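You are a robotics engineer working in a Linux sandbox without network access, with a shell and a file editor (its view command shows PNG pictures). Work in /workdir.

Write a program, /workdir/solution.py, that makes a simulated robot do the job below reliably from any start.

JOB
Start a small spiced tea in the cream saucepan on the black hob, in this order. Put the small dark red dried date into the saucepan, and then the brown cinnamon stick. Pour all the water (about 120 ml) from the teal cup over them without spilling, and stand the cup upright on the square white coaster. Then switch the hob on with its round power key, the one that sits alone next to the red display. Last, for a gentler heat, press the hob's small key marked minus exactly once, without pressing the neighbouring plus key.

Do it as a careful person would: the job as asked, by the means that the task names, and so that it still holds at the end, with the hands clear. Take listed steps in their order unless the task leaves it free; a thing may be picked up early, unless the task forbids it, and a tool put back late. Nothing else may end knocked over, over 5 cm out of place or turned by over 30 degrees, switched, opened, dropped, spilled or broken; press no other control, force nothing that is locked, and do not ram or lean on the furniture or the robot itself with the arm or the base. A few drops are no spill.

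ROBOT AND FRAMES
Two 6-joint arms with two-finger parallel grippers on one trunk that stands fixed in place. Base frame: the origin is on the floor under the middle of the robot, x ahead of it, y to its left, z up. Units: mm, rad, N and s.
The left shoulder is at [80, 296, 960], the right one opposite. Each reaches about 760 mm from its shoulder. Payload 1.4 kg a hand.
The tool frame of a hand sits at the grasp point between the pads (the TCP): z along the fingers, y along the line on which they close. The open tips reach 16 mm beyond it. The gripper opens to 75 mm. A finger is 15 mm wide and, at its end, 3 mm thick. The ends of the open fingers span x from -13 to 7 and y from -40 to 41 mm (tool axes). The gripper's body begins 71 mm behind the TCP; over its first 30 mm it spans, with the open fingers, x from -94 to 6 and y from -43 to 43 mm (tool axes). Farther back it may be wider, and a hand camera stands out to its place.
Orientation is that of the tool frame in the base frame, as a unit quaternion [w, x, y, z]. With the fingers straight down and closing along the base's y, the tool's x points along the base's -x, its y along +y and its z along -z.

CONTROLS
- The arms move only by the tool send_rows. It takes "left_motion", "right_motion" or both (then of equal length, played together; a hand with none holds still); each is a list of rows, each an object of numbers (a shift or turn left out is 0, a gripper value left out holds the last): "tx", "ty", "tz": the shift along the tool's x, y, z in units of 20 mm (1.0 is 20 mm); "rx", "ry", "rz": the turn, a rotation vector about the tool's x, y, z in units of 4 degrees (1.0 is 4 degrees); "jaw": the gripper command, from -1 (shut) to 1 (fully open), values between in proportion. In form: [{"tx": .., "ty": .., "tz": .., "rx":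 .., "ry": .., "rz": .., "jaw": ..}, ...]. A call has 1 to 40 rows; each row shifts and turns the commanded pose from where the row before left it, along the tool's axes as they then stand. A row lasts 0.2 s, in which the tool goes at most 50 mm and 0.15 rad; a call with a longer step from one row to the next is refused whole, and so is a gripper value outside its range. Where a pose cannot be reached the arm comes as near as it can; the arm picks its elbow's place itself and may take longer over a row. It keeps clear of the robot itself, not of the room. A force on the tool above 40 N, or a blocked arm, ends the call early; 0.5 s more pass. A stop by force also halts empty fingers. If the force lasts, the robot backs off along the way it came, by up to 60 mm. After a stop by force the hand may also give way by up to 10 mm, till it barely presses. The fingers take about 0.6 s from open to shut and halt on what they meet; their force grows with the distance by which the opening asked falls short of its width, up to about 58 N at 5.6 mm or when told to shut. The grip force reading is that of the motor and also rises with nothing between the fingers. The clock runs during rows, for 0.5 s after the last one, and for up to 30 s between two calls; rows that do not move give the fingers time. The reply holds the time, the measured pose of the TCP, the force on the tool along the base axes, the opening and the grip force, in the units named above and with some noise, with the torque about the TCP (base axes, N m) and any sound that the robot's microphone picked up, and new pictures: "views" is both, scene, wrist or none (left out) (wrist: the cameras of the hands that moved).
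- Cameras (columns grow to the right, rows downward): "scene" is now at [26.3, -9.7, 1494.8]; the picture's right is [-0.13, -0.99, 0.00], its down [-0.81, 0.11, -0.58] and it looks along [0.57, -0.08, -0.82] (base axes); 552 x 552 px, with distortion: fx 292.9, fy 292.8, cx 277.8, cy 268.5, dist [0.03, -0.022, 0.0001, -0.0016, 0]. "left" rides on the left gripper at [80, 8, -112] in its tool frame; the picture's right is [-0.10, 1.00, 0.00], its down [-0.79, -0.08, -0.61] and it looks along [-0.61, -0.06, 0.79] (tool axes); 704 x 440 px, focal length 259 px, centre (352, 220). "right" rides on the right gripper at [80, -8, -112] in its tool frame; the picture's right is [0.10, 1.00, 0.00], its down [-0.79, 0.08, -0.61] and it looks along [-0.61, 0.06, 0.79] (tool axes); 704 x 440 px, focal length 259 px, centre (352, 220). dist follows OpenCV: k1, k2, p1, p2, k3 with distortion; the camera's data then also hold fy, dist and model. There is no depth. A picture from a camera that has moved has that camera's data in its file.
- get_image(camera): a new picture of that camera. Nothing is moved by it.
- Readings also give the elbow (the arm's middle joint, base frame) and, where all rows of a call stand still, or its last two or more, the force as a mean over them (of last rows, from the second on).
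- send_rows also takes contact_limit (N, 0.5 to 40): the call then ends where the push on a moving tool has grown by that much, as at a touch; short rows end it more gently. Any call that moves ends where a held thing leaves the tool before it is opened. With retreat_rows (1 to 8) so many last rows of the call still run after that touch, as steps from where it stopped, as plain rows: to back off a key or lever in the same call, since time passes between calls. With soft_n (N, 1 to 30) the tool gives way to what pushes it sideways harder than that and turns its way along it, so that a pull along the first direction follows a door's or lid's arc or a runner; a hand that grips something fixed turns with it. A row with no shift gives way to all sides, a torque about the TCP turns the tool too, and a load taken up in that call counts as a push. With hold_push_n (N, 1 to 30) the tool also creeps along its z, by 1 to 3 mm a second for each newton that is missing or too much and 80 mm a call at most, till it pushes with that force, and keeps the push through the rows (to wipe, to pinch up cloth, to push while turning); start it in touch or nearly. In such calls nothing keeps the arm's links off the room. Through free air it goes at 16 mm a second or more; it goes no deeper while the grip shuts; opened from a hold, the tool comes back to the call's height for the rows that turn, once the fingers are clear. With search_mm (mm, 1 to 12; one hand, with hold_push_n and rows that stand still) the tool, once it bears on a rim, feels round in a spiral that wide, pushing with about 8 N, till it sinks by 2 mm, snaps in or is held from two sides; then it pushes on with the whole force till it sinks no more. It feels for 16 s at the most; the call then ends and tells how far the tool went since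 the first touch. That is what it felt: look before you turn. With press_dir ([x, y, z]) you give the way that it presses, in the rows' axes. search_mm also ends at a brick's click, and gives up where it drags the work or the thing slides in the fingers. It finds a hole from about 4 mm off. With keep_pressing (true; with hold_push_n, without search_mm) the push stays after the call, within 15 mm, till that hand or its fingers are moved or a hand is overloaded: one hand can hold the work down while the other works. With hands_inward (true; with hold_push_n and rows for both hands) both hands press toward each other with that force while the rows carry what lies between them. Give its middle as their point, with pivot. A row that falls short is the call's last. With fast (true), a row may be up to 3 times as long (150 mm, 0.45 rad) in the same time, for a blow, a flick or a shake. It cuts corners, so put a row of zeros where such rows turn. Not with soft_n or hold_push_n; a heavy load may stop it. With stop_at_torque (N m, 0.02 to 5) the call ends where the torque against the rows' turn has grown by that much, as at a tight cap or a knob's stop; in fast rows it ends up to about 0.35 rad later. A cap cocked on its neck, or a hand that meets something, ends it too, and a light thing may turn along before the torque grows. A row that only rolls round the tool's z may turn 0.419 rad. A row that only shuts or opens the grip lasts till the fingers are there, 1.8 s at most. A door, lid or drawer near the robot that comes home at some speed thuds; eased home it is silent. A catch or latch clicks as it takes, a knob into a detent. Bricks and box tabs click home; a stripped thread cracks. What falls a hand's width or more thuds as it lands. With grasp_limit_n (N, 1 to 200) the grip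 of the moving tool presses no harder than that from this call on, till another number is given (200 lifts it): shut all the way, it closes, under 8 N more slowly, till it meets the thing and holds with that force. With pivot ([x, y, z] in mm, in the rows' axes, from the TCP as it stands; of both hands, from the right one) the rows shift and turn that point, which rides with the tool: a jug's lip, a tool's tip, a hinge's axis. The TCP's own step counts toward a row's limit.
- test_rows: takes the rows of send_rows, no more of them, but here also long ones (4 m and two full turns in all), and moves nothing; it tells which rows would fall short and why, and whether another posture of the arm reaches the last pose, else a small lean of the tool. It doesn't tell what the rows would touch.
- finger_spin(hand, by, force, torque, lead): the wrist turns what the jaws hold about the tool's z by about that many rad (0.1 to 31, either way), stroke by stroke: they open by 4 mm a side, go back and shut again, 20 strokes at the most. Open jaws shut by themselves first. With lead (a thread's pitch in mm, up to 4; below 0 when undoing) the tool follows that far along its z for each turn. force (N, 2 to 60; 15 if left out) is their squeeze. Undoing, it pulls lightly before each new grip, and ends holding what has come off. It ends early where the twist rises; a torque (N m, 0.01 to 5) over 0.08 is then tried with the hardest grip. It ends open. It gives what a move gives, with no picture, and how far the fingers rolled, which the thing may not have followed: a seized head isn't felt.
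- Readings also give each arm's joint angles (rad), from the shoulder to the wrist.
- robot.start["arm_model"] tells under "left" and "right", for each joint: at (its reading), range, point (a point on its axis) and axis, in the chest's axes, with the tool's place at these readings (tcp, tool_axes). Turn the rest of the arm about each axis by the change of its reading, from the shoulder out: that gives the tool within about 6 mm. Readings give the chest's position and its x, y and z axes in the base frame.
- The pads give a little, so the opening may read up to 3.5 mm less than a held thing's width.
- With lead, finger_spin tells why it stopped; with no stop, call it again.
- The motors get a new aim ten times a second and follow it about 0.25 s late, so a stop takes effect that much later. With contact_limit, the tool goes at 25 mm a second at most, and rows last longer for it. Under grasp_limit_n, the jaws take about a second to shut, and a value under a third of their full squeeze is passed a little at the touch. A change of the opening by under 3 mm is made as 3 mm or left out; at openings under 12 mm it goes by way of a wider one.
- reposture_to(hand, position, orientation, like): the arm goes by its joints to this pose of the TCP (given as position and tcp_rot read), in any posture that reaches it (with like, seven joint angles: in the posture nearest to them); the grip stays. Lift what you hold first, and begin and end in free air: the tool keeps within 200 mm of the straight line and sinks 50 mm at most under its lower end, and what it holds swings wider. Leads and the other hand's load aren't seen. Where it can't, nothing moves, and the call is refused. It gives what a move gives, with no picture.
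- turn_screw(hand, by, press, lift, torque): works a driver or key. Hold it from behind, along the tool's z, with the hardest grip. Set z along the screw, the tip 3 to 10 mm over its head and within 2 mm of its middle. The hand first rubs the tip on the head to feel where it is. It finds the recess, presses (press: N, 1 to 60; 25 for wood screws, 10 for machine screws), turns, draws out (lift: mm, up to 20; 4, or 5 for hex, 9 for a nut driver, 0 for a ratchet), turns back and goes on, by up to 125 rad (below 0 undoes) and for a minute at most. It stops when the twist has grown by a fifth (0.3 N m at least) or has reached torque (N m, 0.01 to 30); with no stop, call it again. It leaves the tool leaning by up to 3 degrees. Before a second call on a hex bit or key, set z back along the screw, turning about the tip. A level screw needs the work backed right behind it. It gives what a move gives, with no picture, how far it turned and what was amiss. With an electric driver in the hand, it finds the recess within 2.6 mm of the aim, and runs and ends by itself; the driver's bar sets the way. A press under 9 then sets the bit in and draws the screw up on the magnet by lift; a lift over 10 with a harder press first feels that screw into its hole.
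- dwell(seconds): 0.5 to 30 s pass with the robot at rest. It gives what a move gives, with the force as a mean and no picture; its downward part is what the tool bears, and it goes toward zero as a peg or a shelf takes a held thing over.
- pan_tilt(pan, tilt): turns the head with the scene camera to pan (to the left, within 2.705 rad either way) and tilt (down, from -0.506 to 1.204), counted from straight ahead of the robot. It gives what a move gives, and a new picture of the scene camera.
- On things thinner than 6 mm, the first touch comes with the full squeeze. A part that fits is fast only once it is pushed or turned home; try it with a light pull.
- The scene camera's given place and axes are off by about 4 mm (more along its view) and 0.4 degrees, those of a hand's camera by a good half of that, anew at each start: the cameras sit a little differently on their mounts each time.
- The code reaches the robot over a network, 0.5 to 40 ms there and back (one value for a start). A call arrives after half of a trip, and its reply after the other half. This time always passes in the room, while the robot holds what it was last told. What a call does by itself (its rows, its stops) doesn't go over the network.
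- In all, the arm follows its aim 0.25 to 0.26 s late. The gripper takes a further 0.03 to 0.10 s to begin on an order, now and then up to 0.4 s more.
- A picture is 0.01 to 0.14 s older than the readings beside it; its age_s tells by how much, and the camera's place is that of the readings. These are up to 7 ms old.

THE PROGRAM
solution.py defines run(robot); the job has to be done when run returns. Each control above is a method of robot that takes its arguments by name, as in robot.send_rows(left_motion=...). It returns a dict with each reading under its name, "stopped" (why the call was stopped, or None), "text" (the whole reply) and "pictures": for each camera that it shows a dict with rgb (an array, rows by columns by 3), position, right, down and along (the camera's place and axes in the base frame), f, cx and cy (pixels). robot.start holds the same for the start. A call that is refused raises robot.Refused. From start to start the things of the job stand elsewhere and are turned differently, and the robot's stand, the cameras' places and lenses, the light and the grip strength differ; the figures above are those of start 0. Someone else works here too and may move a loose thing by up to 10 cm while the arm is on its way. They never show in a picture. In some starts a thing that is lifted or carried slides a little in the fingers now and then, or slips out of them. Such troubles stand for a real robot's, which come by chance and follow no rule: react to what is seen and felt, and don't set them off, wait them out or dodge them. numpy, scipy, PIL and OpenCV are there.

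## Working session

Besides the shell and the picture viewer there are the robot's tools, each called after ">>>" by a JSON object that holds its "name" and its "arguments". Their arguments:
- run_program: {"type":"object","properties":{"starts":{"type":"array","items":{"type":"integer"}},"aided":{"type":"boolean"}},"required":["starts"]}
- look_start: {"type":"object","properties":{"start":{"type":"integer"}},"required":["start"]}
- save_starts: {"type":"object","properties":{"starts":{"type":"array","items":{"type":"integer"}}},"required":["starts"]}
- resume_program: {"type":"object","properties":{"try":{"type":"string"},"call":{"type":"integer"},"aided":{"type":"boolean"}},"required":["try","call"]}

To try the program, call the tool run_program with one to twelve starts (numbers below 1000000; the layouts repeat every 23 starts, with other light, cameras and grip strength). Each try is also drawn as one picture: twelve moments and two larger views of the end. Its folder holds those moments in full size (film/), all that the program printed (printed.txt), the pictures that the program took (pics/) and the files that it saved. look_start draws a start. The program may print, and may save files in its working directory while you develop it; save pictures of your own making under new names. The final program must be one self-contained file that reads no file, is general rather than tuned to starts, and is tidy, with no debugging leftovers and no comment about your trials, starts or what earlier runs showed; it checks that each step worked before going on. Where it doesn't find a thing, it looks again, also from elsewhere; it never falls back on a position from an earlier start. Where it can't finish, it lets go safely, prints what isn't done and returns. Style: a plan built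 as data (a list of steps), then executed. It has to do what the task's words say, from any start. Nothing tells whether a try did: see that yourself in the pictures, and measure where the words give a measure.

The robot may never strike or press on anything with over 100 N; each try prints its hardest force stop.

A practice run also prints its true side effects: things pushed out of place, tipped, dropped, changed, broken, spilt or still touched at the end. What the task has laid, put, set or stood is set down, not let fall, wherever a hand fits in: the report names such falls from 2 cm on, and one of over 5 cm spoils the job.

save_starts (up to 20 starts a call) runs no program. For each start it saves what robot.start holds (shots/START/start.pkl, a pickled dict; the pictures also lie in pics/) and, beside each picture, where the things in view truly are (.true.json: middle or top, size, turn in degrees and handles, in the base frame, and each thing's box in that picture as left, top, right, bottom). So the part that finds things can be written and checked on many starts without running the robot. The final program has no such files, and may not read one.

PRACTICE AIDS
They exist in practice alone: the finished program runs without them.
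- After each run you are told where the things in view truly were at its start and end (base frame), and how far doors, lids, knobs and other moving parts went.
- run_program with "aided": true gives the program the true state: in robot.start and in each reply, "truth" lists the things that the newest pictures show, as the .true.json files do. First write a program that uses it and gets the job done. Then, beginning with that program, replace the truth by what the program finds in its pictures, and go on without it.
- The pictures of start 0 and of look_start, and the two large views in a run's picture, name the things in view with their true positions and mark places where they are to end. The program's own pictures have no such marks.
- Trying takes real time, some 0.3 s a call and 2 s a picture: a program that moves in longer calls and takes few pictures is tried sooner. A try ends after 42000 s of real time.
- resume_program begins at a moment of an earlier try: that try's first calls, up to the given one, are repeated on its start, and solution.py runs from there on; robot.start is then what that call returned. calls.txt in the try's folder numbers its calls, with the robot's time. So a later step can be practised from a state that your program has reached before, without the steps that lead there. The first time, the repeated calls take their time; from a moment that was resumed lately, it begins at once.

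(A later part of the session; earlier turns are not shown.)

```bash
cd /workdir; cat dev/src/30_see.py dev/src/40_space.py
```

```text
# ---------------------------------------------------------------- pictures

class Camera:
    """A pinhole camera; the columns of `axes` are its right, down and along."""

    def __init__(self, position, axes, focal, centre):
        self.position, self.axes, self.focal, self.centre = position, axes, focal, centre

    def depth(self, points):
        return (points - self.position) @ self.axes[:, 2]

    def project(self, points):
        local = (points - self.position) @ self.axes
        return local[..., :2] / np.maximum(local[..., 2:], 5) * self.focal + self.centre

    def on_level(self, pixels, z):
        """Where the rays through pixels meet the height z; far off for rays that never do."""
        flat = (np.asarray(pixels, float) - self.centre) / self.focal
        rays = flat @ self.axes[:, :2].T + self.axes[:, 2]
        return self.position + rays * (z - self.position[2]) / np.minimum(rays[..., 2:], -1e-3)


@dataclass
class Patch:
    """A part of a picture that has a thing's colour."""
    outline: np.ndarray     # convex
    worktop: float          # the share of the pixels round it that show the worktop
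    whole: bool             # whether the robot hides none of it

    @property
    def size(self):
        return np.sqrt(cv2.contourArea(self.outline))


class Picture:
    """One undistorted picture, its colours divided by the beige of the worktop and walls."""

    def __init__(self, data):
        focal, centre = np.array([data["f"], data.get("fy", data["f"])]), np.array([data["cx"], data["cy"]]) - 0.5
        rgb = np.ascontiguousarray(data["rgb"])
        if data.get("dist") is not None:
            lens = np.array([[focal[0], 0, centre[0]], [0, focal[1], centre[1]], [0, 0, 1]])
            rgb = cv2.undistort(rgb, lens, np.array(data["dist"], float))
        axes = Rotation.from_matrix(np.array([data["right"], data["down"], data["along"]]).T).as_matrix()
        self.stated = Camera(np.array(data["position"], float), axes, focal, centre)
        image = cv2.GaussianBlur(rgb.astype(np.float32), (0, 0), 0.7)
        r, g, b = sample = image[::3, ::3].reshape(-1, 3).T + 1
        beige = (g > 90) & (r < 248) & (abs(np.log(r / g) - 0.06) < 0.12) & (abs(np.log(g / b) - 0.12) < 0.14)
        white = np.median(sample[:, beige], axis=1) if beige.sum() > 200 else np.array([170.0, 160.0, 142.0])
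        self.image = image / white.astype(np.float32)
        self.size = np.array(image.shape[1::-1])
        self.border = hull(corners((0, self.size[0] - 1), (0, self.size[1] - 1), (0,))[:, :2])
        self.scores = {}

    def score(self, kind):
        if kind.colour not in self.scores:
            self.scores[kind.colour] = kind.colour(*self.image.transpose(2, 0, 1)).astype(np.float32)
        return self.scores[kind.colour]

    def blank(self):
        return np.zeros(self.image.shape[:2], np.uint8)

    def patches(self, kind, hidden):
        """The patches of a thing's colour, each alone and also joined with its smaller neighbours."""
        mask = ((self.score(kind) > kind.level) & (hidden == 0)).astype(np.uint8)
        count, labels, stats, _ = cv2.connectedComponentsWithStats(cv2.morphologyEx(mask, cv2.MORPH_OPEN, disc(1)))
        found = []
        for label in np.flatnonzero(stats[1:, 4] >= 8) + 1:
            left, top, width, height, _ = stats[label]
            window = np.s_[max(top - 8, 0):top + height + 8, max(left - 8, 0):left + width + 8]
            patch = (labels[window] == label).astype(np.uint8)
            near, covered = cv2.dilate(patch, disc(3)) > 0, hidden[window] > 0
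            r, g, b = self.image[window][(cv2.dilate(patch, disc(6)) > 0) & ~near & ~covered].T
            worktop = (g > 0.5) & (abs(r - g) < 0.13 * g) & (b > 0.85 * g)
            pixels = hull(np.argwhere(patch)[:, ::-1] + (window[1].start, window[0].start))
            found.append(Patch(hull(np.vstack(pixels[:, None] + circle(0.5 + kind.fringe, 0, 8)[:, :2])),
                               worktop.sum() / max(len(worktop), 1), not (near & covered).any()))
        middles, sizes = np.array([middle(p.outline) for p in found]), np.array([p.size for p in found])
        for patch, at in zip(found[:], middles):
            group = np.flatnonzero((norm(middles - at) < 1.3 * patch.size) & (sizes <= patch.size))
            if len(group) > 1:
                found.append(Patch(hull(np.vstack([found[i].outline for i in group])), patch.worktop,
                                   all(found[i].whole for i in group)))
        return found

    def silhouette(self, camera, points):
        """The part of a convex shape's outline that lies in the picture, or None."""
        area, part = cv2.intersectConvexConvex(hull(camera.project(points)), self.border)
        return hull(part[:, 0]) if area > 5 else None

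    def edges(self, kind, pixels, normals, reach, hidden):
        """How far along each outward normal the thing's colour ends; NaN where no clear edge shows."""
        steps = np.arange(-reach - 3, reach + 3.1, 0.5)
        places = pixels[:, None] + normals[:, None] * steps[:, None]
        drop = -gaussian_filter1d(sample_at(self.score(kind), places, np.nan), 2.0, axis=1, order=1, mode="nearest") * 8
        drop = np.nan_to_num(drop) * (sample_at(hidden, places) == 0)
        best = (drop * np.exp(-0.5 * (steps / reach) ** 2))[:, 6:-6].argmax(axis=1) + 6
        rows = np.arange(len(pixels))
        for _ in range(2):
            best = best + np.stack([drop[rows, best + shift] for shift in (-1, 0, 1)]).argmax(axis=0) - 1
        before, peak, after = (drop[rows, best + shift] for shift in (-1, 0, 1))
        offset = steps[best] + 0.25 * (before - after) / np.minimum(before - 2 * peak + after, -1e-6)
        return np.where((peak > 0.55 * kind.level) & (peak >= before) & (peak >= after), offset + kind.fringe, np.nan)

    def top_view(self, camera, centre, frame, half, step):
        """The picture resampled on a level patch round `centre`, whose axes are those of `frame`."""
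        xs, ys = np.meshgrid(*(np.arange(-h, h + step / 2, step) for h in half))
        pixels = camera.project(centre + np.dstack([xs, ys, 0 * xs]) @ frame.T)
        return cv2.remap(self.image, pixels.astype(np.float32), None, cv2.INTER_LINEAR)

    def ring(self, camera, centre, reach):
        """The pixel at the middle of the light round key that lies within `reach` of `centre`, or None."""
        step, half = 0.5, KEY_RADIUS + 6
        blur = max(0.7, 0.5 * camera.depth(centre) / camera.focal[0])
        view = np.log(self.top_view(camera, centre, np.eye(3), (half + reach,) * 2, step)[..., 1:].mean(axis=2) + 0.15)
        slopes = np.dstack([gaussian_filter(view, blur / step, order=order) for order in ((0, 1), (1, 0))])
        slopes /= np.hypot(norm(slopes), 0.025 / blur)[..., None]
        offsets = np.dstack(np.meshgrid(*[np.arange(-half, half + step / 2, step)] * 2))
        radius = norm(offsets)[..., None] + 1e-6
        band = np.exp(-0.5 * ((radius - KEY_RADIUS - 1.3 * blur) / blur) ** 2)
        match = cv2.matchTemplate(slopes, (-offsets / radius * band / band.sum()).astype(np.float32), cv2.TM_CCORR)
        _, best, _, at = cv2.minMaxLoc(match)
        shift = np.array(at) * step - reach
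        return camera.project(centre + np.r_[shift, 0]) if best > 0.55 and abs(shift).max() < reach - step else None


def differ(first, second):
    """Whether two views of the display both show a digit, and not the same one."""
    likeness = cv2.matchTemplate(first, second[12:-12, 12:-12], cv2.TM_CCOEFF_NORMED).max()
    return min(first.max(), second.max()) > GLOW.level and likeness < 0.85


def disc(radius):
    return cv2.getStructuringElement(cv2.MORPH_ELLIPSE, (2 * radius + 1,) * 2)


def sample_at(image, pixels, outside=0.0):
    return map_coordinates(image, [pixels[..., 1], pixels[..., 0]], order=1, cval=outside, output=float)


def hull(pixels):
    return cv2.convexHull(np.clip(pixels, -5000, 5000).astype(np.float32))[:, 0]


def paint(mask, pixels):
    """Fill the convex hull of the pixels."""
    cv2.fillConvexPoly(mask, hull(pixels).round().astype(np.int32), 1)
    return mask


def middle(polygon):
    moments = cv2.moments(polygon)
    return np.array([moments["m10"], moments["m01"]]) / moments["m00"] if moments["m00"] else polygon.mean(axis=0)


def long_axis(polygon):
    moments = cv2.moments(hull(polygon - polygon.mean(axis=0)))
    return 0.5 * np.arctan2(2 * moments["mu11"], moments["mu20"] - moments["mu02"])


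def overlap(patch, shape):
    """The common area of two convex polygons, as a share of their union and as a share of the first."""
    if shape is None:
        return 0.0, 0.0
    areas = max(cv2.contourArea(patch), 1e-6), cv2.contourArea(shape)
    common = min(max(cv2.intersectConvexConvex(patch, shape)[0], 0), *areas)
    return common / (sum(areas) - common), common / areas[0]


def outline(camera, points, count):
    """Evenly spaced places on the outline of a convex shape: weights that mix its points, and outward normals."""
    pixels = camera.project(points)
    behind = cv2.convexHull(pixels.astype(np.float32), returnPoints=False)[:, 0]
    ahead = np.roll(behind, -1)
    sides = pixels[ahead] - pixels[behind]
    ends = np.cumsum(norm(sides))
    at = (np.arange(count) + 0.5) / count * ends[-1]
    side = np.searchsorted(ends, at)
    part = 1 - (ends[side] - at) / norm(sides[side])
    depth = np.maximum(camera.depth(points), 5)
    near, far = (1 - part) / depth[behind[side]], part / depth[ahead[side]]
    weights = np.zeros((count, len(points)))
    weights[np.arange(count), behind[side]] = near / (near + far)
    weights[np.arange(count), ahead[side]] = far / (near + far)
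    return weights, sides[side][:, ::-1] * (1, -1) / norm(sides[side])[:, None]


# ---------------------------------------------------------------- estimate

@dataclass
class Sighting:
    """Points of one thing that were seen at pixels, each measured along one direction of the picture."""
    name: str
    points: np.ndarray      # in the thing's own frame
    pixels: np.ndarray
    normals: np.ndarray
    noise: float            # of each point alone, in pixels
    shift: float = 0.3      # of all of them together
    swell: float = 0.0      # of the outline's thickness
    key: str = ""           # the key of the hob that it shows

    @classmethod
    def of_spot(cls, name, point, pixel, noise, key=""):
        return cls(name, np.array([point] * 2), np.array([pixel] * 2), np.eye(2), noise, 0.0, 0.0, key)


class Estimate:
    """A Gaussian over named blocks of numbers, refined by a robust iterated Kalman step."""

    def __init__(self):
        self.mean, self.cov, self.blocks = np.zeros(0), np.zeros((0, 0)), {}

    def __getitem__(self, name):
        return self.mean[self.blocks[name]]

    def __contains__(self, name):
        return name in self.blocks

    def copy(self):
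        other = Estimate()
        other.mean, other.cov, other.blocks = self.mean.copy(), self.cov.copy(), dict(self.blocks)
        return other

    def reset(self, name, mean, spread):
        if name not in self.blocks:
            self.blocks[name] = np.arange(len(spread)) + len(self.mean)
            self.mean, self.cov = np.pad(self.mean, (0, len(spread))), np.pad(self.cov, (0, len(spread)))
        self.fade(name, 0.0, spread)
        self.mean[self.blocks[name]] = mean

    def fade(self, name, keep, spread):
        """Forget all but the part `keep` of a block that varies about zero by `spread`."""
        block = self.blocks[name]
        self.mean[block] *= keep
        self.cov[block] *= keep
        self.cov[:, block] *= keep
        self.loosen(name, np.sqrt(1 - keep ** 2) * np.asarray(spread))

    def loosen(self, name, spread):
        self.cov[self.blocks[name], self.blocks[name]] += np.square(spread)

    def refined(self, names, misses, noise, shared, guess):
        """The estimate near `guess` that also explains `misses(estimate)`, which depend on the named blocks."""
        new, used = guess.copy(), np.concatenate([self.blocks[name] for name in names])
        steps = 1e-3 * np.sqrt(self.cov[used, used]) + 1e-9
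        trust = None
        for _ in range(6):
            miss, slope = misses(new), np.zeros((len(noise), len(self.mean)))
            for index, step in zip(used, steps):
                new.mean[index] += step
                slope[:, index] = (misses(new) - miss) / step
                new.mean[index] -= step
            expected = slope @ self.cov @ slope.T + shared
            if trust is None:
                trust = 1 / (1 + miss ** 2 / (expected.diagonal() + noise ** 2) / 4) ** 2
            for _ in range(3):
                inverse = np.linalg.inv(expected + np.diag(noise ** 2 / trust))
                pull = inverse @ (slope @ (new.mean - self.mean) - miss)
                trust = 1 / (1 + (noise / trust * pull / 2) ** 2)
            before, new.mean = new.mean, self.mean + self.cov @ slope.T @ pull
            if abs(slope @ (new.mean - before)).max() < 0.2:
                break
        new.cov = self.cov - self.cov @ slope.T @ inverse @ slope @ self.cov
        new.cov = (new.cov + new.cov.T) / 2
        return new


# ---------------------------------------------------------------- planning

def evolve(points, costs, done, low, high, size):
    """Keep the cheapest points, the fewer the more is `done` (0 to 1), and breed `size` new ones from them."""
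    best = np.argsort(costs)[:int(size * (0.4 - 0.25 * done))]
    a, b, c = best[RANDOM.integers(len(best), size=(3, size))]
    parents = points[np.where(costs[a] < costs[b], a, b)]
    new = parents + RANDOM.uniform(0.2, 1.0, (size, 1)) * (points[b] - points[c])
    return best, np.clip(new + 0.002 * np.subtract(high, low) * RANDOM.normal(size=new.shape), low, high)


def search(cost, low, high, rounds=22, size=110):
    """The cheapest parameters that an evolution finds from a box of first guesses, and their cost."""
    points = RANDOM.uniform(low, high, (6 * size, len(low)))
    costs = cost(points)
    for done in np.arange(rounds) / rounds:
        best, new = evolve(points, costs, done, low, high, size)
        points, costs = np.vstack([points[best], new]), np.r_[costs[best], cost(new)]
    return points[costs.argmin()], costs.min()


def search_chain(rate, stages, low, high, rounds=24, size=130):
    """As `search`, for a chain of postures. `rate(points, stage)` gives their joint angles and costs."""
    def rated(points, stage):
        return np.column_stack([*rate(points, stage), points])

    tables = [rated(RANDOM.uniform(low, high, (60 * size, len(low))), stage) for stage in stages]
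    tables = [table[np.argsort(table[:, 6])[:3 * size]] for table in tables]
    for done in np.arange(rounds + 1) / rounds:
        links = [4 * norm(a[:, None, :6] - b[:, :6]) ** 2 for a, b in zip(tables, tables[1:])]
        before, after = [tables[0][:, 6]], [0.0]
        for link, table in zip(links, tables[1:]):
            before.append((before[-1][:, None] + link).min(axis=0) + table[:, 6])
        for link, table in zip(links[::-1], tables[:0:-1]):
            after.insert(0, (link + table[:, 6] + after[0]).min(axis=1))
        totals = [a + b for a, b in zip(before, after)]
        chain = np.array([table[total.argmin(), 7:] for table, total in zip(tables, totals)])
        for i, stage in enumerate(stages):
            best, new = evolve(tables[i][:, 7:], totals[i], done, low, high, size)
            tables[i] = np.vstack([tables[i][best], rated(new, stage)])
    return chain, totals[0].min()


def usable(found):
    """The parameters that a search has found, unless they cost too much."""
    parameters, cost = found
    if cost > 150:
        raise Again("there is no room for the hand")
    return parameters


def spheres(radius, spacing, *points):
    """Rows of (x, y, z, radius) along a chain of points."""
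    centres = np.concatenate([line(a, b, spacing) for a, b in zip(points, points[1:])])
    return np.c_[centres, np.full(len(centres), radius)]


def hand_spheres(opening):
    parts = [spheres(12, 18, (-83, -32, -77), (-5, -32, -77), (-5, 32, -77), (-83, 32, -77), (-83, -32, -77)),
             spheres(30, 24, (-44, 0, -100), (-44, 0, -195)),
             spheres(12, 14, (-15, 0, -125), (80, 0, -125)), spheres(19, 16, (87, -8, -121), (87, 8, -121))]
    for f in fingers(opening):
        parts += [spheres(0, 12, f[0], f[4]), spheres(0, 12, f[2], f[7]),
                  spheres(0, 13, f[1], f[5], f[8], f[3]), spheres(0, 16, f[[1, 3]].mean(0), f[[5, 8]].mean(0))]
    return np.concatenate(parts)


def solid(aside, above):
    """Signed distance to an upright body, from the distances beside it and above its top."""
    return np.hypot(excess(aside), excess(above)) + np.minimum(np.maximum(aside, above), 0)


def post(foot, low_radius, top_radius, height):
    def distance(x, y, z):
        radius = low_radius + (top_radius - low_radius) * np.clip((z - foot[2]) / height, 0, 1)
        return solid(np.hypot(x - foot[0], y - foot[1]) - radius, z - foot[2] - height)
    return distance


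def block(foot, frame, half, height):
    def distance(x, y, z):
        along = [abs((x - foot[0]) * axis[0] + (y - foot[1]) * axis[1]) - h for axis, h in zip(frame.T, half)]
        return solid(solid(*along), z - foot[2] - height)
    return distance


def pot(foot):
    def distance(x, y, z):
        aside = np.hypot(x - foot[0], y - foot[1]) - PAN_RADIUS
        return np.minimum(solid(abs(aside + 1.5) - 1.5, z - foot[2] - PAN_HEIGHT), solid(aside, z - foot[2] - PAN_FLOOR))
    return distance


class Space:
    """The room that one arm has with a given opening and load. All joint angles here are true ones."""
    LINKS = np.linspace(0, 1, 8)[:, None]
    EASY = np.array([0.15, 0.15, 0.35, 0.15, 0.15, 0.15])   # the room that a joint would like before its ends

    def __init__(self, world, arm, opening=None, load=None, without=()):
        self.kin, self.level = world.kin(arm), world.level
        error = world.errors(arm, arm.q, 0)
        self.low, self.high = arm.kin.low + excess(error), arm.kin.high - excess(-error)
        self.obstacles = [distance for name, distance in world.obstacles().items() if name not in without]
        self.upright = world.in_hand(arm)[1][:, 2] if world.cup_full and world.holder("cup") is arm else None
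        self.below = world.est["cup"][:2] if arm.held and arm.held.name != "cup" and "cup" in world.heights else None
        self.hand = hand_spheres(arm.opening if opening is None else opening)
        if arm.held and load is None:
            load = arm.held.name, *world.in_hand(arm), 0.0
        if load:
            name, origin, frame, slack = load
            points = KINDS[name].shape[::max(len(KINDS[name].shape) // 26, 1)] @ frame.T + origin
            self.hand = np.vstack([self.hand, np.c_[points, np.full(len(points), -slack)]])

    def gaps(self, q):
        """How near hand and arm come to the things, and how near to the worktop."""
        (_, elbow, wrist, centre, tcp), _, tool = self.kin.chain(q)
        hand = self.hand[:, :3] @ np.swapaxes(tool, -1, -2) + tcp[..., None, :]
        links = wrist[..., None, :] + (elbow - wrist)[..., None, :] * self.LINKS
        points = np.concatenate([hand, links, centre[..., None, :]], axis=-2)
        radii = np.r_[self.hand[:, 3], np.full(len(self.LINKS) + 1, 42.0)]
        x, y, z = np.moveaxis(points, -1, 0).astype(np.float32, order="C")
        nearest = np.min([distance(x, y, z) for distance in self.obstacles], axis=0)
        own = np.hypot(x - self.kin.base[0], y - self.kin.base[1])[..., :len(self.hand)].min(axis=-1) - 90
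        return np.minimum((nearest - radii).min(axis=-1), own), (z - self.level - radii).min(axis=-1)

    def strain(self, q, far=0.0):
        """What it costs to be near or past the ends of the joints' ranges, or out of reach by `far`."""
        room = np.minimum(q - self.low, self.high - q)
        return 20 * far + (3000 * excess(-room) + 10 * excess(1 - room / self.EASY) ** 2).sum(axis=-1)

    def risk(self, q):
        """What it costs to tip a full cup farther than is safe, or to carry anything else over it."""
        position, tool = self.kin.pose(q)
        if self.upright is not None:
            return 3 * excess(np.arccos(np.clip((tool @ self.upright)[..., 2], -1, 1)) / DEG, 30)
        return 0.0 if self.below is None else 0.2 * excess(85 - norm(position[..., :2] - self.below))

    def detour(self, start, q):
        """What it costs to get from a posture to others: the way, and the risks on it and at its end."""
        return 1.5 * norm(q - start) + self.risk(q) + 0.1 * sum(self.risk(start + t * (q - start)) for t in (1 / 3, 2 / 3))

    def cost(self, q, far, margin, floor=None):
        """Strain, plus the lack of `margin` from the things and of `floor` (else `margin`) from the worktop."""
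        total = self.strain(q, far)
        near = total < 400
        gap, height = self.gaps(q[near])
        lack = excess(np.maximum(margin - gap, (margin if floor is None else floor) - height))
        total[near] += np.minimum(3 * lack + 12 * excess(lack, 0.6 * margin), 400)
        total[~near] += 400
        return total

    def pose_cost(self, position, tool, margin, floor=None):
        return self.cost(*self.kin.joints(position, tool), margin, floor)

    def route(self, start, goal, margin):
        """Waypoints from start to goal that keep the margin, or near the ends the gap that the ends have."""
        ends = np.array([start, goal])
        end_gaps, end_places = np.minimum(*self.gaps(ends)), self.kin.pose(ends)[0]

        def measure(vias, steps):
            nodes = np.concatenate([np.broadcast_to(start, (len(vias), 1, 6)), vias.reshape(len(vias), -1, 6),
                                    np.broadcast_to(goal, (len(vias), 1, 6))], axis=1)
            legs, parts = np.diff(nodes, axis=1), (np.arange(steps) + 0.5) / steps
            q = (nodes[:, :-1, None] + legs[:, :, None] * parts[:, None]).reshape(len(vias), -1, 6)
            away = norm(self.kin.pose(q)[0][:, :, None] - end_places)
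            wanted = np.minimum((end_gaps - 2 + 0.25 * away).min(axis=2), margin)
            lack = excess(wanted - np.minimum(*self.gaps(q))) + excess(self.risk(q), self.risk(start))
            return lack.max(axis=1), lack.mean(axis=1) + 2 * norm(legs * (2, 2, 1.5, 1, 1, 0.6)).sum(axis=1)

        best, least = np.zeros(0), measure(np.zeros((1, 0)), 60)[0][0]
        for count in (1, 2):
            if least > 1:
                low = np.tile(np.maximum(ends.min(axis=0) - 0.7, self.low + 0.03), count)
                high = np.tile(np.minimum(ends.max(axis=0) + 0.7, self.high - 0.03), count)
                vias, _ = search(lambda v: sum(measure(v, 24 // (count + 1))), low, high, 10 + 6 * count, 50)
                lack = measure(vias[None], 40)[0][0]
                best, least = (vias, lack) if lack < least else (best, least)
        if least > 0.6 * margin:
            raise Again("no free way was found")
        return [*best.reshape(-1, 6), goal]
```

```bash
cd /workdir; cat dev/src/50_world.py
```

```text
# ---------------------------------------------------------------- what the robot believes

@dataclass
class Spot:
    """A patch of a picture, and the place (x, y, turn) and height at which a thing would look like it."""
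    patch: Patch
    place: np.ndarray
    height: float
    fit: float


@dataclass
class Held:
    """A thing in a hand, its pose in the tool frame as it was taken, and the arm's posture then."""
    name: str
    origin: np.ndarray
    frame: np.ndarray
    taken_at: np.ndarray


class World:
    """The places of the things and the errors of arms and cameras, kept up to date from pictures."""
    ARM_ERRORS = {"offset": np.array([0.5, 0.6, 0.7, 4.0, 1.8, 5.0]) * DEG,
                  "play": np.full(6, 0.16 * DEG),
                  "sag": np.full(3, 0.5 * DEG),
                  "wander": np.array([0.06, 0.08, 0.1, 0.15, 0.15, 0.2]) * DEG,
                  "shift": np.full(3, 40.0),
                  "tilt": np.full(2, 0.8 * DEG),
                  "stretch": np.full(3, 2.0),
                  "mount": np.r_[1.5, 1.5, 2.0, np.full(3, 0.22 * DEG)]}
    USUAL_ERRORS = {"play": -0.2 * DEG, "sag": 0.3 * DEG}
    TCP_ERROR = 4.0     # in the posture in which the arm starts
    SCENE_MOUNT = np.r_[4.0, 4.0, 6.0, np.full(3, 0.4 * DEG)]
    SLIP = np.r_[2.5, 1.5, 2.5, np.array([1.5, 4.0, 1.5]) * DEG]
    MEMORY = 0.7    # the joint travel over which the wander is forgotten

    def __init__(self, robot):
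        self.robot, self.est = robot, Estimate()
        self.arms = [Arm(robot, name) for name in ("left", "right")]
        self.heights = {}       # of the things found, over the worktop
        self.seen = set()       # the things that the last picture showed
        self.cup_full = True
        self.est.reset("level", 750, [40])
        self.est.reset("scene mount", 0, self.SCENE_MOUNT)
        for arm in self.arms:
            for part, spread in self.ARM_ERRORS.items():
                self.est.reset(f"{arm.name} {part}", self.USUAL_ERRORS.get(part, 0), spread)
            self.est = self.est.refined([f"{arm.name} {part}" for part in ("offset", "shift", "tilt")],
                                        lambda est: self.tool(arm, est)[0] - arm.kin.pose(arm.q)[0],
                                        np.full(3, self.TCP_ERROR), 0, self.est)

    @property
    def level(self):
        return self.est["level"][0]

    def errors(self, arm, q, way, est=None):
        """True joint angles minus motor angles."""
        offset, play, sag, wander = ((est or self.est)[f"{arm.name} {part}"] for part in list(self.ARM_ERRORS)[:4])
        reach = norm(np.array(arm.kin.chain(q)[0])[:, :2] - arm.kin.base[:2])
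        levers = (reach[3:].mean() - reach[:3]) / (400, 300, 150) - 1
        fresh = np.exp(-norm(q - arm.seen_at) / self.MEMORY)
        return offset + play * way + wander * fresh + np.r_[0, sag * levers, 0, 0]

    def joints(self, arm, est=None):
        return arm.q + self.errors(arm, arm.q, arm.way, est)

    def kin(self, arm, est=None):
        """The arm's true kinematics."""
        return arm.kin.altered(*((est or self.est)[f"{arm.name} {part}"] for part in ("shift", "tilt", "stretch")))

    def tool(self, arm, est=None):
        return self.kin(arm, est).pose(self.joints(arm, est))

    def in_hand(self, arm, est=None):
        slip = (est or self.est)[arm.held.name + " slip"]
        swivel = rotation(slip[3:])
        return swivel @ arm.held.origin + slip[:3], swivel @ arm.held.frame

    def holder(self, name):
        return next((arm for arm in self.arms if arm.held and arm.held.name == name), None)

    def pose(self, name, est=None):
        """The middle of a thing's foot, and its axes."""
        est, arm = est or self.est, self.holder(name)
        if arm:
            (position, tool), (origin, frame) = self.tool(arm, est), self.in_hand(arm, est)
            return position + tool @ origin, tool @ frame
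        x, y, yaw = est[name]
        return np.array([x, y, est["level"][0] + self.heights[name]]), turn(2, yaw)

    def placed(self, name, points, est=None):
        origin, frame = self.pose(name, est)
        return origin + points @ frame.T

    def has_moved(self, name, origin, frame):
        """Whether a thing is no longer about in this pose."""
        now, now_frame = self.pose(name)
        return norm(now - origin) > 15 or (name in ("date", "stick") and abs(frame[:, 0] @ now_frame[:, 0]) < 0.93)

    def put(self, name, place, height, spread=30.0):
        self.est.reset(name, place, [spread, spread, spread * DEG])
        self.heights[name] = height

    def forget(self, name):
        self.heights.pop(name, None)

    def middle(self):
        """The middle of the job's things that have been found."""
        places = [self.pose(name)[0] for name in THINGS if name in self.heights]
        if not places:
            raise Failed("none of the things is to be seen")
        return np.mean(places, axis=0)

    def take_up(self, arm, name):
        """Note that a thing is now in the hand, where the closing fingers have pushed it."""
        (position, tool), (origin, frame) = self.tool(arm), self.pose(name)
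        origin, frame = tool.T @ (origin - position), tool.T @ frame
        if KINDS[name].period:
            frame = turn(2, -np.arctan(frame[1, 0] / frame[0, 0])) @ frame
        arm.held = Held(name, origin - Y * (origin + frame @ KINDS[name].shape.mean(axis=0))[1], frame, self.joints(arm))
        arm.weight = WEIGHTS[name] + WEIGHTS["water"] * (name == "cup" and self.cup_full)
        self.est.reset(name + " slip", 0, self.SLIP)

    def let_go(self, arm):
        name = arm.held.name
        origin, frame = self.pose(name)
        arm.held, arm.weight = None, 0.0
        self.put(name, np.r_[origin[:2], np.arctan2(frame[1, 0], frame[0, 0])], self.support(name, lambda _: origin))

    def support(self, name, point_at):
        """The height of what a thing rests on, if at each height it would be at `point_at(height)`."""
        if name == "pan":
            return HOB_HEIGHT
        rests = {"pan": (HOB_HEIGHT + PAN_FLOOR, lambda p: norm(p) < PAN_RADIUS),
                 "hob": (HOB_HEIGHT, lambda p: all(abs(p) < HOB_HALF)),
                 "coaster": (COASTER_HEIGHT, lambda p: all(abs(p) < COASTER_HALF))}
        for other in {"date": rests, "stick": rests, "cup": ["coaster"]}.get(name, ()):
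            if other in self.heights:
                (origin, frame), (height, contains) = self.pose(other), rests[other]
                if contains(((point_at(height) - origin) @ frame)[:2]):
                    return height
        return 0.0

    def obstacles(self):
        """For each name, the function that gives the distance of points from that thing."""
        makers = {"pan": lambda origin, frame: pot(origin),
                  "hob": lambda origin, frame: block(origin, frame, HOB_HALF, HOB_HEIGHT + 2),
                  "cup": lambda origin, frame: post(origin, CUP_FOOT, CUP_RIM, CUP_HEIGHT),
                  "date": lambda origin, frame: post(origin, 12, 12, 18),
                  "stick": lambda origin, frame: block(origin, frame, (35, 6), 12)}
        found = {name: make(*self.pose(name)) for name, make in makers.items()
                 if name in self.heights and not self.holder(name)}
        found["robot"] = block(np.zeros(3), np.eye(3), PLATFORM[:2], PLATFORM[2])
        if "hob" in self.heights:
            origin, frame = self.pose("hob")
            for name, (x, y, *half, height) in BLOCKS.items():
                found[name] = block(origin + frame @ (x, y, 0), frame, half, height)
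            for name, (x, y, *size) in POSTS.items():
                found[name] = post(origin + frame @ (x, y, 0), *size)
        return found

    # ------------------------------------------------------------ looking

    def look(self, arm=None):
        """Take a picture with an arm's camera, or else with the head's, and learn from it."""
        still = arm or self.arms[0]
        reply = self.robot.send_rows(**{still.name + "_motion": [STILL]}, views="wrist" if arm else "scene")
        for each in self.arms:
            each.take(reply)
        view = View(self, Picture(reply["pictures"][arm.name if arm else "scene"]), arm)
        view.study()
        return view


class View:
    """One picture, matched with what the robot believes."""
    FARTHEST_MOVE = 150

    def __init__(self, world, picture, arm):
        self.world, self.picture, self.arm = world, picture, arm
        for each in world.arms:
            world.est.fade(each.name + " wander", np.exp(-norm(each.q - each.seen_at) / world.MEMORY),
                           world.ARM_ERRORS["wander"])
            each.seen_at = each.q
            if each.held:
                world.est.loosen(each.held.name + " slip", 0.5 * world.SLIP)
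        for name in {"date", "stick", "cup"} & set(world.heights):
            world.est.loosen(name, (0.3, 0.3, DEG))
        self.robot_mask = self.robot_pixels()

    def camera(self, est=None):
        est, stated = est or self.world.est, self.picture.stated
        position, axes = stated.position, stated.axes
        if self.arm:
            (read, read_tool), (true, tool) = self.arm.kin.pose(self.arm.q), self.world.tool(self.arm, est)
            position, axes = true + tool @ read_tool.T @ (position - read), tool @ read_tool.T @ axes
        mount = est[(self.arm.name if self.arm else "scene") + " mount"]
        return Camera(position + axes @ mount[:3], axes @ rotation(mount[3:]), stated.focal, stated.centre)

    def robot_pixels(self):
        mask, camera = self.picture.blank(), self.camera()
        for arm in self.world.arms:
            (*links, position), _, tool = self.world.kin(arm).chain(self.world.joints(arm))
            for part in fingers(arm.opening) + [RAILS]:
                if camera.depth(position + part @ tool.T).min() > 10:
                    paint(mask, camera.project(position + part @ tool.T))
            balls = hand_spheres(arm.opening)
            balls[:, :3] = position + balls[:, :3] @ tool.T
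            for *centre, radius in [] if arm is self.arm else np.vstack([balls, spheres(48, 25, *links)]):
                depth = camera.depth(np.array(centre))
                if depth > radius + 20:
                    at = np.clip(camera.project(np.array(centre)), -5000, 5000).astype(int)
                    cv2.circle(mask, at.tolist(), int(1.15 * radius * camera.focal[0] / depth), 1, -1)
        return cv2.dilate(mask, disc(7 if self.arm else 3))

    def hidden(self, name, camera):
        """The pixels that show the robot, or something that it holds other than the named thing."""
        mask = self.robot_mask
        for other in (arm.held.name for arm in self.world.arms if arm.held and arm.held.name != name):
            load = camera.project(self.world.placed(other, KINDS[other].shape))
            mask = mask | cv2.dilate(paint(self.picture.blank(), load), disc(7))
        return mask

    def shows(self, name, camera, points):
        """Which points of a thing are in the picture with nothing in front of them."""
        world, pixels = self.world, camera.project(points)
        free = (sample_at(self.hidden(name, camera), pixels, 1.0) == 0) & (camera.depth(points) > 40)
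        free &= ((pixels > 8) & (pixels < self.picture.size - 9)).all(axis=1)
        ways, along = camera.position - points, np.arange(8.0, 330, 7)
        rays = points[:, None] + ways[:, None] * np.minimum(along / norm(ways)[:, None], 1)[..., None]
        for other, distance in world.obstacles().items():
            if other != name:
                free &= (distance(*rays.transpose(2, 0, 1)) > np.minimum(0.2 * along - 2, 4)).all(axis=1)
        return free

    def fitted(self, name, camera, patch, height, yaw):
        """The spot at which a thing with this turn covers the patch best."""
        kind, frame, picture = KINDS[name], turn(2, yaw), self.picture
        shape = kind.shape @ frame.T
        z = self.world.level + height + shape[:, 2].mean()
        target = camera.on_level(middle(patch.outline), z)
        origin = target - shape.mean(axis=0)
        for _ in range(3):
            model = picture.silhouette(camera, origin + shape)
            if model is not None:
                origin += target - camera.on_level(middle(model), z)
        fit, _ = overlap(patch.outline, picture.silhouette(camera, origin + shape))
        return Spot(patch, np.r_[origin[:2], yaw], height, fit)

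    def plausible(self, name, point, patch):
        """Whether the thing could be at this point: within reach, and a small one on the worktop or the hob."""
        world = self.world
        if point[0] < PLATFORM[0] or min(norm((point - arm.kin.base)[:2]) for arm in world.arms) > 800:
            return False
        if name in world.heights and norm(point[:2] - world.est[name][:2]) > self.FARTHEST_MOVE:
            return False
        if name not in ("date", "stick", "coaster"):
            return True
        return ("hob" in world.heights and 30 < norm(point - world.placed("hob", DISPLAY)) < 700
                and (patch.worktop > 0.5 or point[2] > world.level + HOB_HEIGHT))

    def spot(self, name, camera):
        """The spot in the picture that is most likely the thing, or None."""
        world, kind, spots = self.world, KINDS[name], []
        half = world.level + kind.shape[:, 2].mean()
        for patch in self.picture.patches(kind, self.robot_mask):
            height = world.support(name, lambda h: camera.on_level(middle(patch.outline), half + h))
            if self.plausible(name, camera.on_level(middle(patch.outline), half + height), patch):
                yaw = long_axis(camera.on_level(patch.outline, half + height)[:, :2])
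                spots.append(self.fitted(name, camera, patch, height, yaw))
                if name == "coaster" and patch.size > 8:
                    spots += [self.fitted(name, camera, patch, height, yaw)
                              for yaw in np.arange(0, kind.period, 7.5 * DEG)]
        last = world.est[name][:2] if name in world.heights else None
        spots = [spot for spot in spots if spot.fit > kind.sure and camera.depth(self.at_spot(spot, kind.shape)).min() > 60]
        return max(spots, default=None,
                   key=lambda spot: spot.fit - (0 if last is None else norm(spot.place[:2] - last) / 600))

    def hob_spot(self, camera):
        """The spot at which the picture has a red display in a row with three light keys on black, or None."""
        light = cv2.GaussianBlur(self.picture.image[..., 1], (0, 0), 1.5)
        keys, frames = np.array(list(KEYS.values())) - DISPLAY, turn(2, np.arange(360) * DEG)
        around = keys[:, None] + circle(23, 0, 6)
        body = corners((-110, -50, 10, 70, 120), (-100, -70), (HOB_HEIGHT,)) - DISPLAY
        spots = []
        for patch in self.picture.patches(GLOW, self.robot_mask):
            display = camera.on_level(middle(patch.outline), self.world.level + DISPLAY[2])
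            pixels = (camera.project(display + np.einsum("aij,...j->a...i", frames, p)) for p in (keys, around, body))
            on_keys, beside, behind = (sample_at(light, each, np.nan) for each in pixels)
            score = (on_keys - np.median(beside, axis=2) - excess(beside.mean(axis=2), 0.6)).min(axis=1)
            score = np.nan_to_num(score - excess(behind.std(axis=1), 0.12) - excess(np.median(behind, axis=1), 0.6))
            origin = display - frames[score.argmax()] @ DISPLAY
            if score.max() > 0.08 and self.plausible("hob", origin, patch):
                spots.append(Spot(patch, np.r_[origin[:2], score.argmax() * DEG], 0.0, score.max()))
        return max(spots, default=None, key=lambda spot: spot.fit)

    def at_spot(self, spot, points):
        return np.r_[spot.place[:2], self.world.level + spot.height] + points @ turn(2, spot.place[2]).T

    def marks(self, spots, camera):
        """Rough sightings of the things at their spots, but for those that are partly hidden or lie in the pan."""
        found = []
        for name, spot in spots.items():
            if name == "hob":
                points, noise = KEYS.values(), 5 * camera.focal[0] / camera.depth(self.at_spot(spot, DISPLAY))
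            else:
                points, noise = [KINDS[name].shape.mean(axis=0)], 1 + spot.patch.size * (1 - spot.fit) / 4
            if spot.patch.whole and spot.height <= HOB_HEIGHT:
                found += [Sighting.of_spot(name, p, camera.project(self.at_spot(spot, p)), noise) for p in points]
        return found

    def edge_sightings(self, est, reach, play=0.0):
        """What the picture shows of the keys, and of outlines within `reach` pixels or `play` mm of those in `est`."""
        world, camera, found = self.world, self.camera(est), []
        for name, kind in KINDS.items():
            if name not in world.heights:
                continue
            shape = kind.shape[camera.depth(world.placed(name, kind.shape, est)) > 20]
            if len(shape) < 0.6 * len(kind.shape):
                continue
            points = world.placed(name, shape, est)
            weights, normals = outline(camera, points, 28 if camera.depth(points).min() > 70 else 70)
            free = self.shows(name, camera, weights @ points)
            if free.sum() < 6:
                continue
            weights, normals, pixels = weights[free], normals[free], camera.project(weights[free] @ points)
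            scale = camera.focal[0] / camera.depth(weights @ points).mean()
            rough, loose = kind.rough * scale, play * scale * (not world.holder(name))
            offsets = self.picture.edges(kind, pixels, normals, np.ceil(max(reach + rough, loose)),
                                         self.hidden(name, camera))
            clear = np.isfinite(offsets)
            if clear.mean() > 0.6 and clear.sum() >= 6:
                pixels = pixels + normals * offsets[:, None]
                found.append(Sighting(name, weights[clear] @ shape, pixels[clear], normals[clear],
                                      np.hypot(0.5, rough), np.hypot(0.3, 0.5 * rough), np.hypot(0.5, rough)))
        if "hob" in world.heights:
            for key, point in KEYS.items():
                rim = world.placed("hob", point + circle(KEY_RADIUS + 2, 0, 8), est)
                if self.shows("hob", camera, rim).all():
                    if (pixel := self.picture.ring(camera, rim.mean(axis=0), 12)) is not None:
                        found.append(Sighting.of_spot("hob", point, pixel, 0.6, key))
        return found

    def explain(self, sightings, guess):
        """The world's estimate refined by the sightings."""
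        world = self.world
        if not sightings:
            return guess
        names, arms = {"level", "scene mount"}, {self.arm}
        for sighting in sightings:
            arms.add(world.holder(sighting.name))
            names.add(sighting.name + " slip" * bool(world.holder(sighting.name)))
        names |= {f"{arm.name} {part}" for arm in arms if arm for part in world.ARM_ERRORS}

        def misses(est):
            camera = self.camera(est)
            return np.concatenate([((camera.project(world.placed(s.name, s.points, est)) - s.pixels) * s.normals).sum(1)
                                   for s in sightings])

        noise = np.concatenate([np.full(len(s.points), s.noise) for s in sightings])
        shared = block_diag(*[s.shift ** 2 * s.normals @ s.normals.T + s.swell ** 2 for s in sightings])
        return world.est.refined(sorted(names), misses, noise, shared, guess)

    def digit(self):
        """The glow of the hob's display, as seen from above."""
        origin, frame = self.world.pose("hob")
        view = self.picture.top_view(self.camera(), origin + frame @ DISPLAY, frame, (18, 18), 0.5)
        return excess(GLOW.colour(*view.transpose(2, 0, 1))).astype(np.float32)

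    def misfit(self, name, spot, est):
        """How far a patch speaks against the thing's place in `est`: it must fit worse there, and stick out."""
        expected = self.picture.silhouette(self.camera(est), self.world.placed(name, KINDS[name].shape, est))
        fit, inside = overlap(spot.patch.outline, expected)
        return min(spot.fit - fit, 1 - inside)

    def in_full(self, name, spot, camera):
        """Whether all of a thing at this spot would be in view."""
        points = self.at_spot(spot, KINDS[name].shape)
        return self.shows(name, camera, outline(camera, points, 20)[0] @ points).mean() > 0.85

    def study(self):
        """Line the picture up by patches of colour, notice what is new or has moved, then refine by edges."""
        world, camera, spots = self.world, self.camera(), {}
        for name in (name for name in THINGS if not world.holder(name)):
            spot = self.hob_spot(camera) if name == "hob" else self.spot(name, camera)
            if spot and name not in world.heights and spot.patch.whole:
                world.put(name, spot.place, spot.height)
            if spot and name in world.heights:
                spots[name] = spot
        marks = self.marks(spots, camera)
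        spots.pop("hob", None)
        guess = self.explain(marks, world.est)
        guess = self.explain(marks + (sightings := self.edge_sightings(guess, 6, 10)), guess)
        for name, spot in spots.items():
            if self.misfit(name, spot, guess) > (0.2 if any(s.name == name for s in sightings) else 0.08):
                moved = self.spot(name, self.camera(guess))
                if moved and self.in_full(name, moved, self.camera(guess)):
                    world.put(name, moved.place, moved.height)
                    guess = self.explain(marks, world.est)
        for reach in (6, 3):
            sightings = self.edge_sightings(guess, reach)
            guess = self.explain(sightings, guess)
        world.est = guess if sightings else world.est
        world.seen = {s.name for s in sightings if not s.key}
        world.seen |= {name for name, spot in spots.items() if self.misfit(name, spot, world.est) < 0.15}
        for s in sightings:
            point = world.placed(s.name, s.points[0])
            if s.key and norm(self.camera().on_level(s.pixels[0], point[2]) - point) < 4:
                world.seen |= {"hob", s.key}
```

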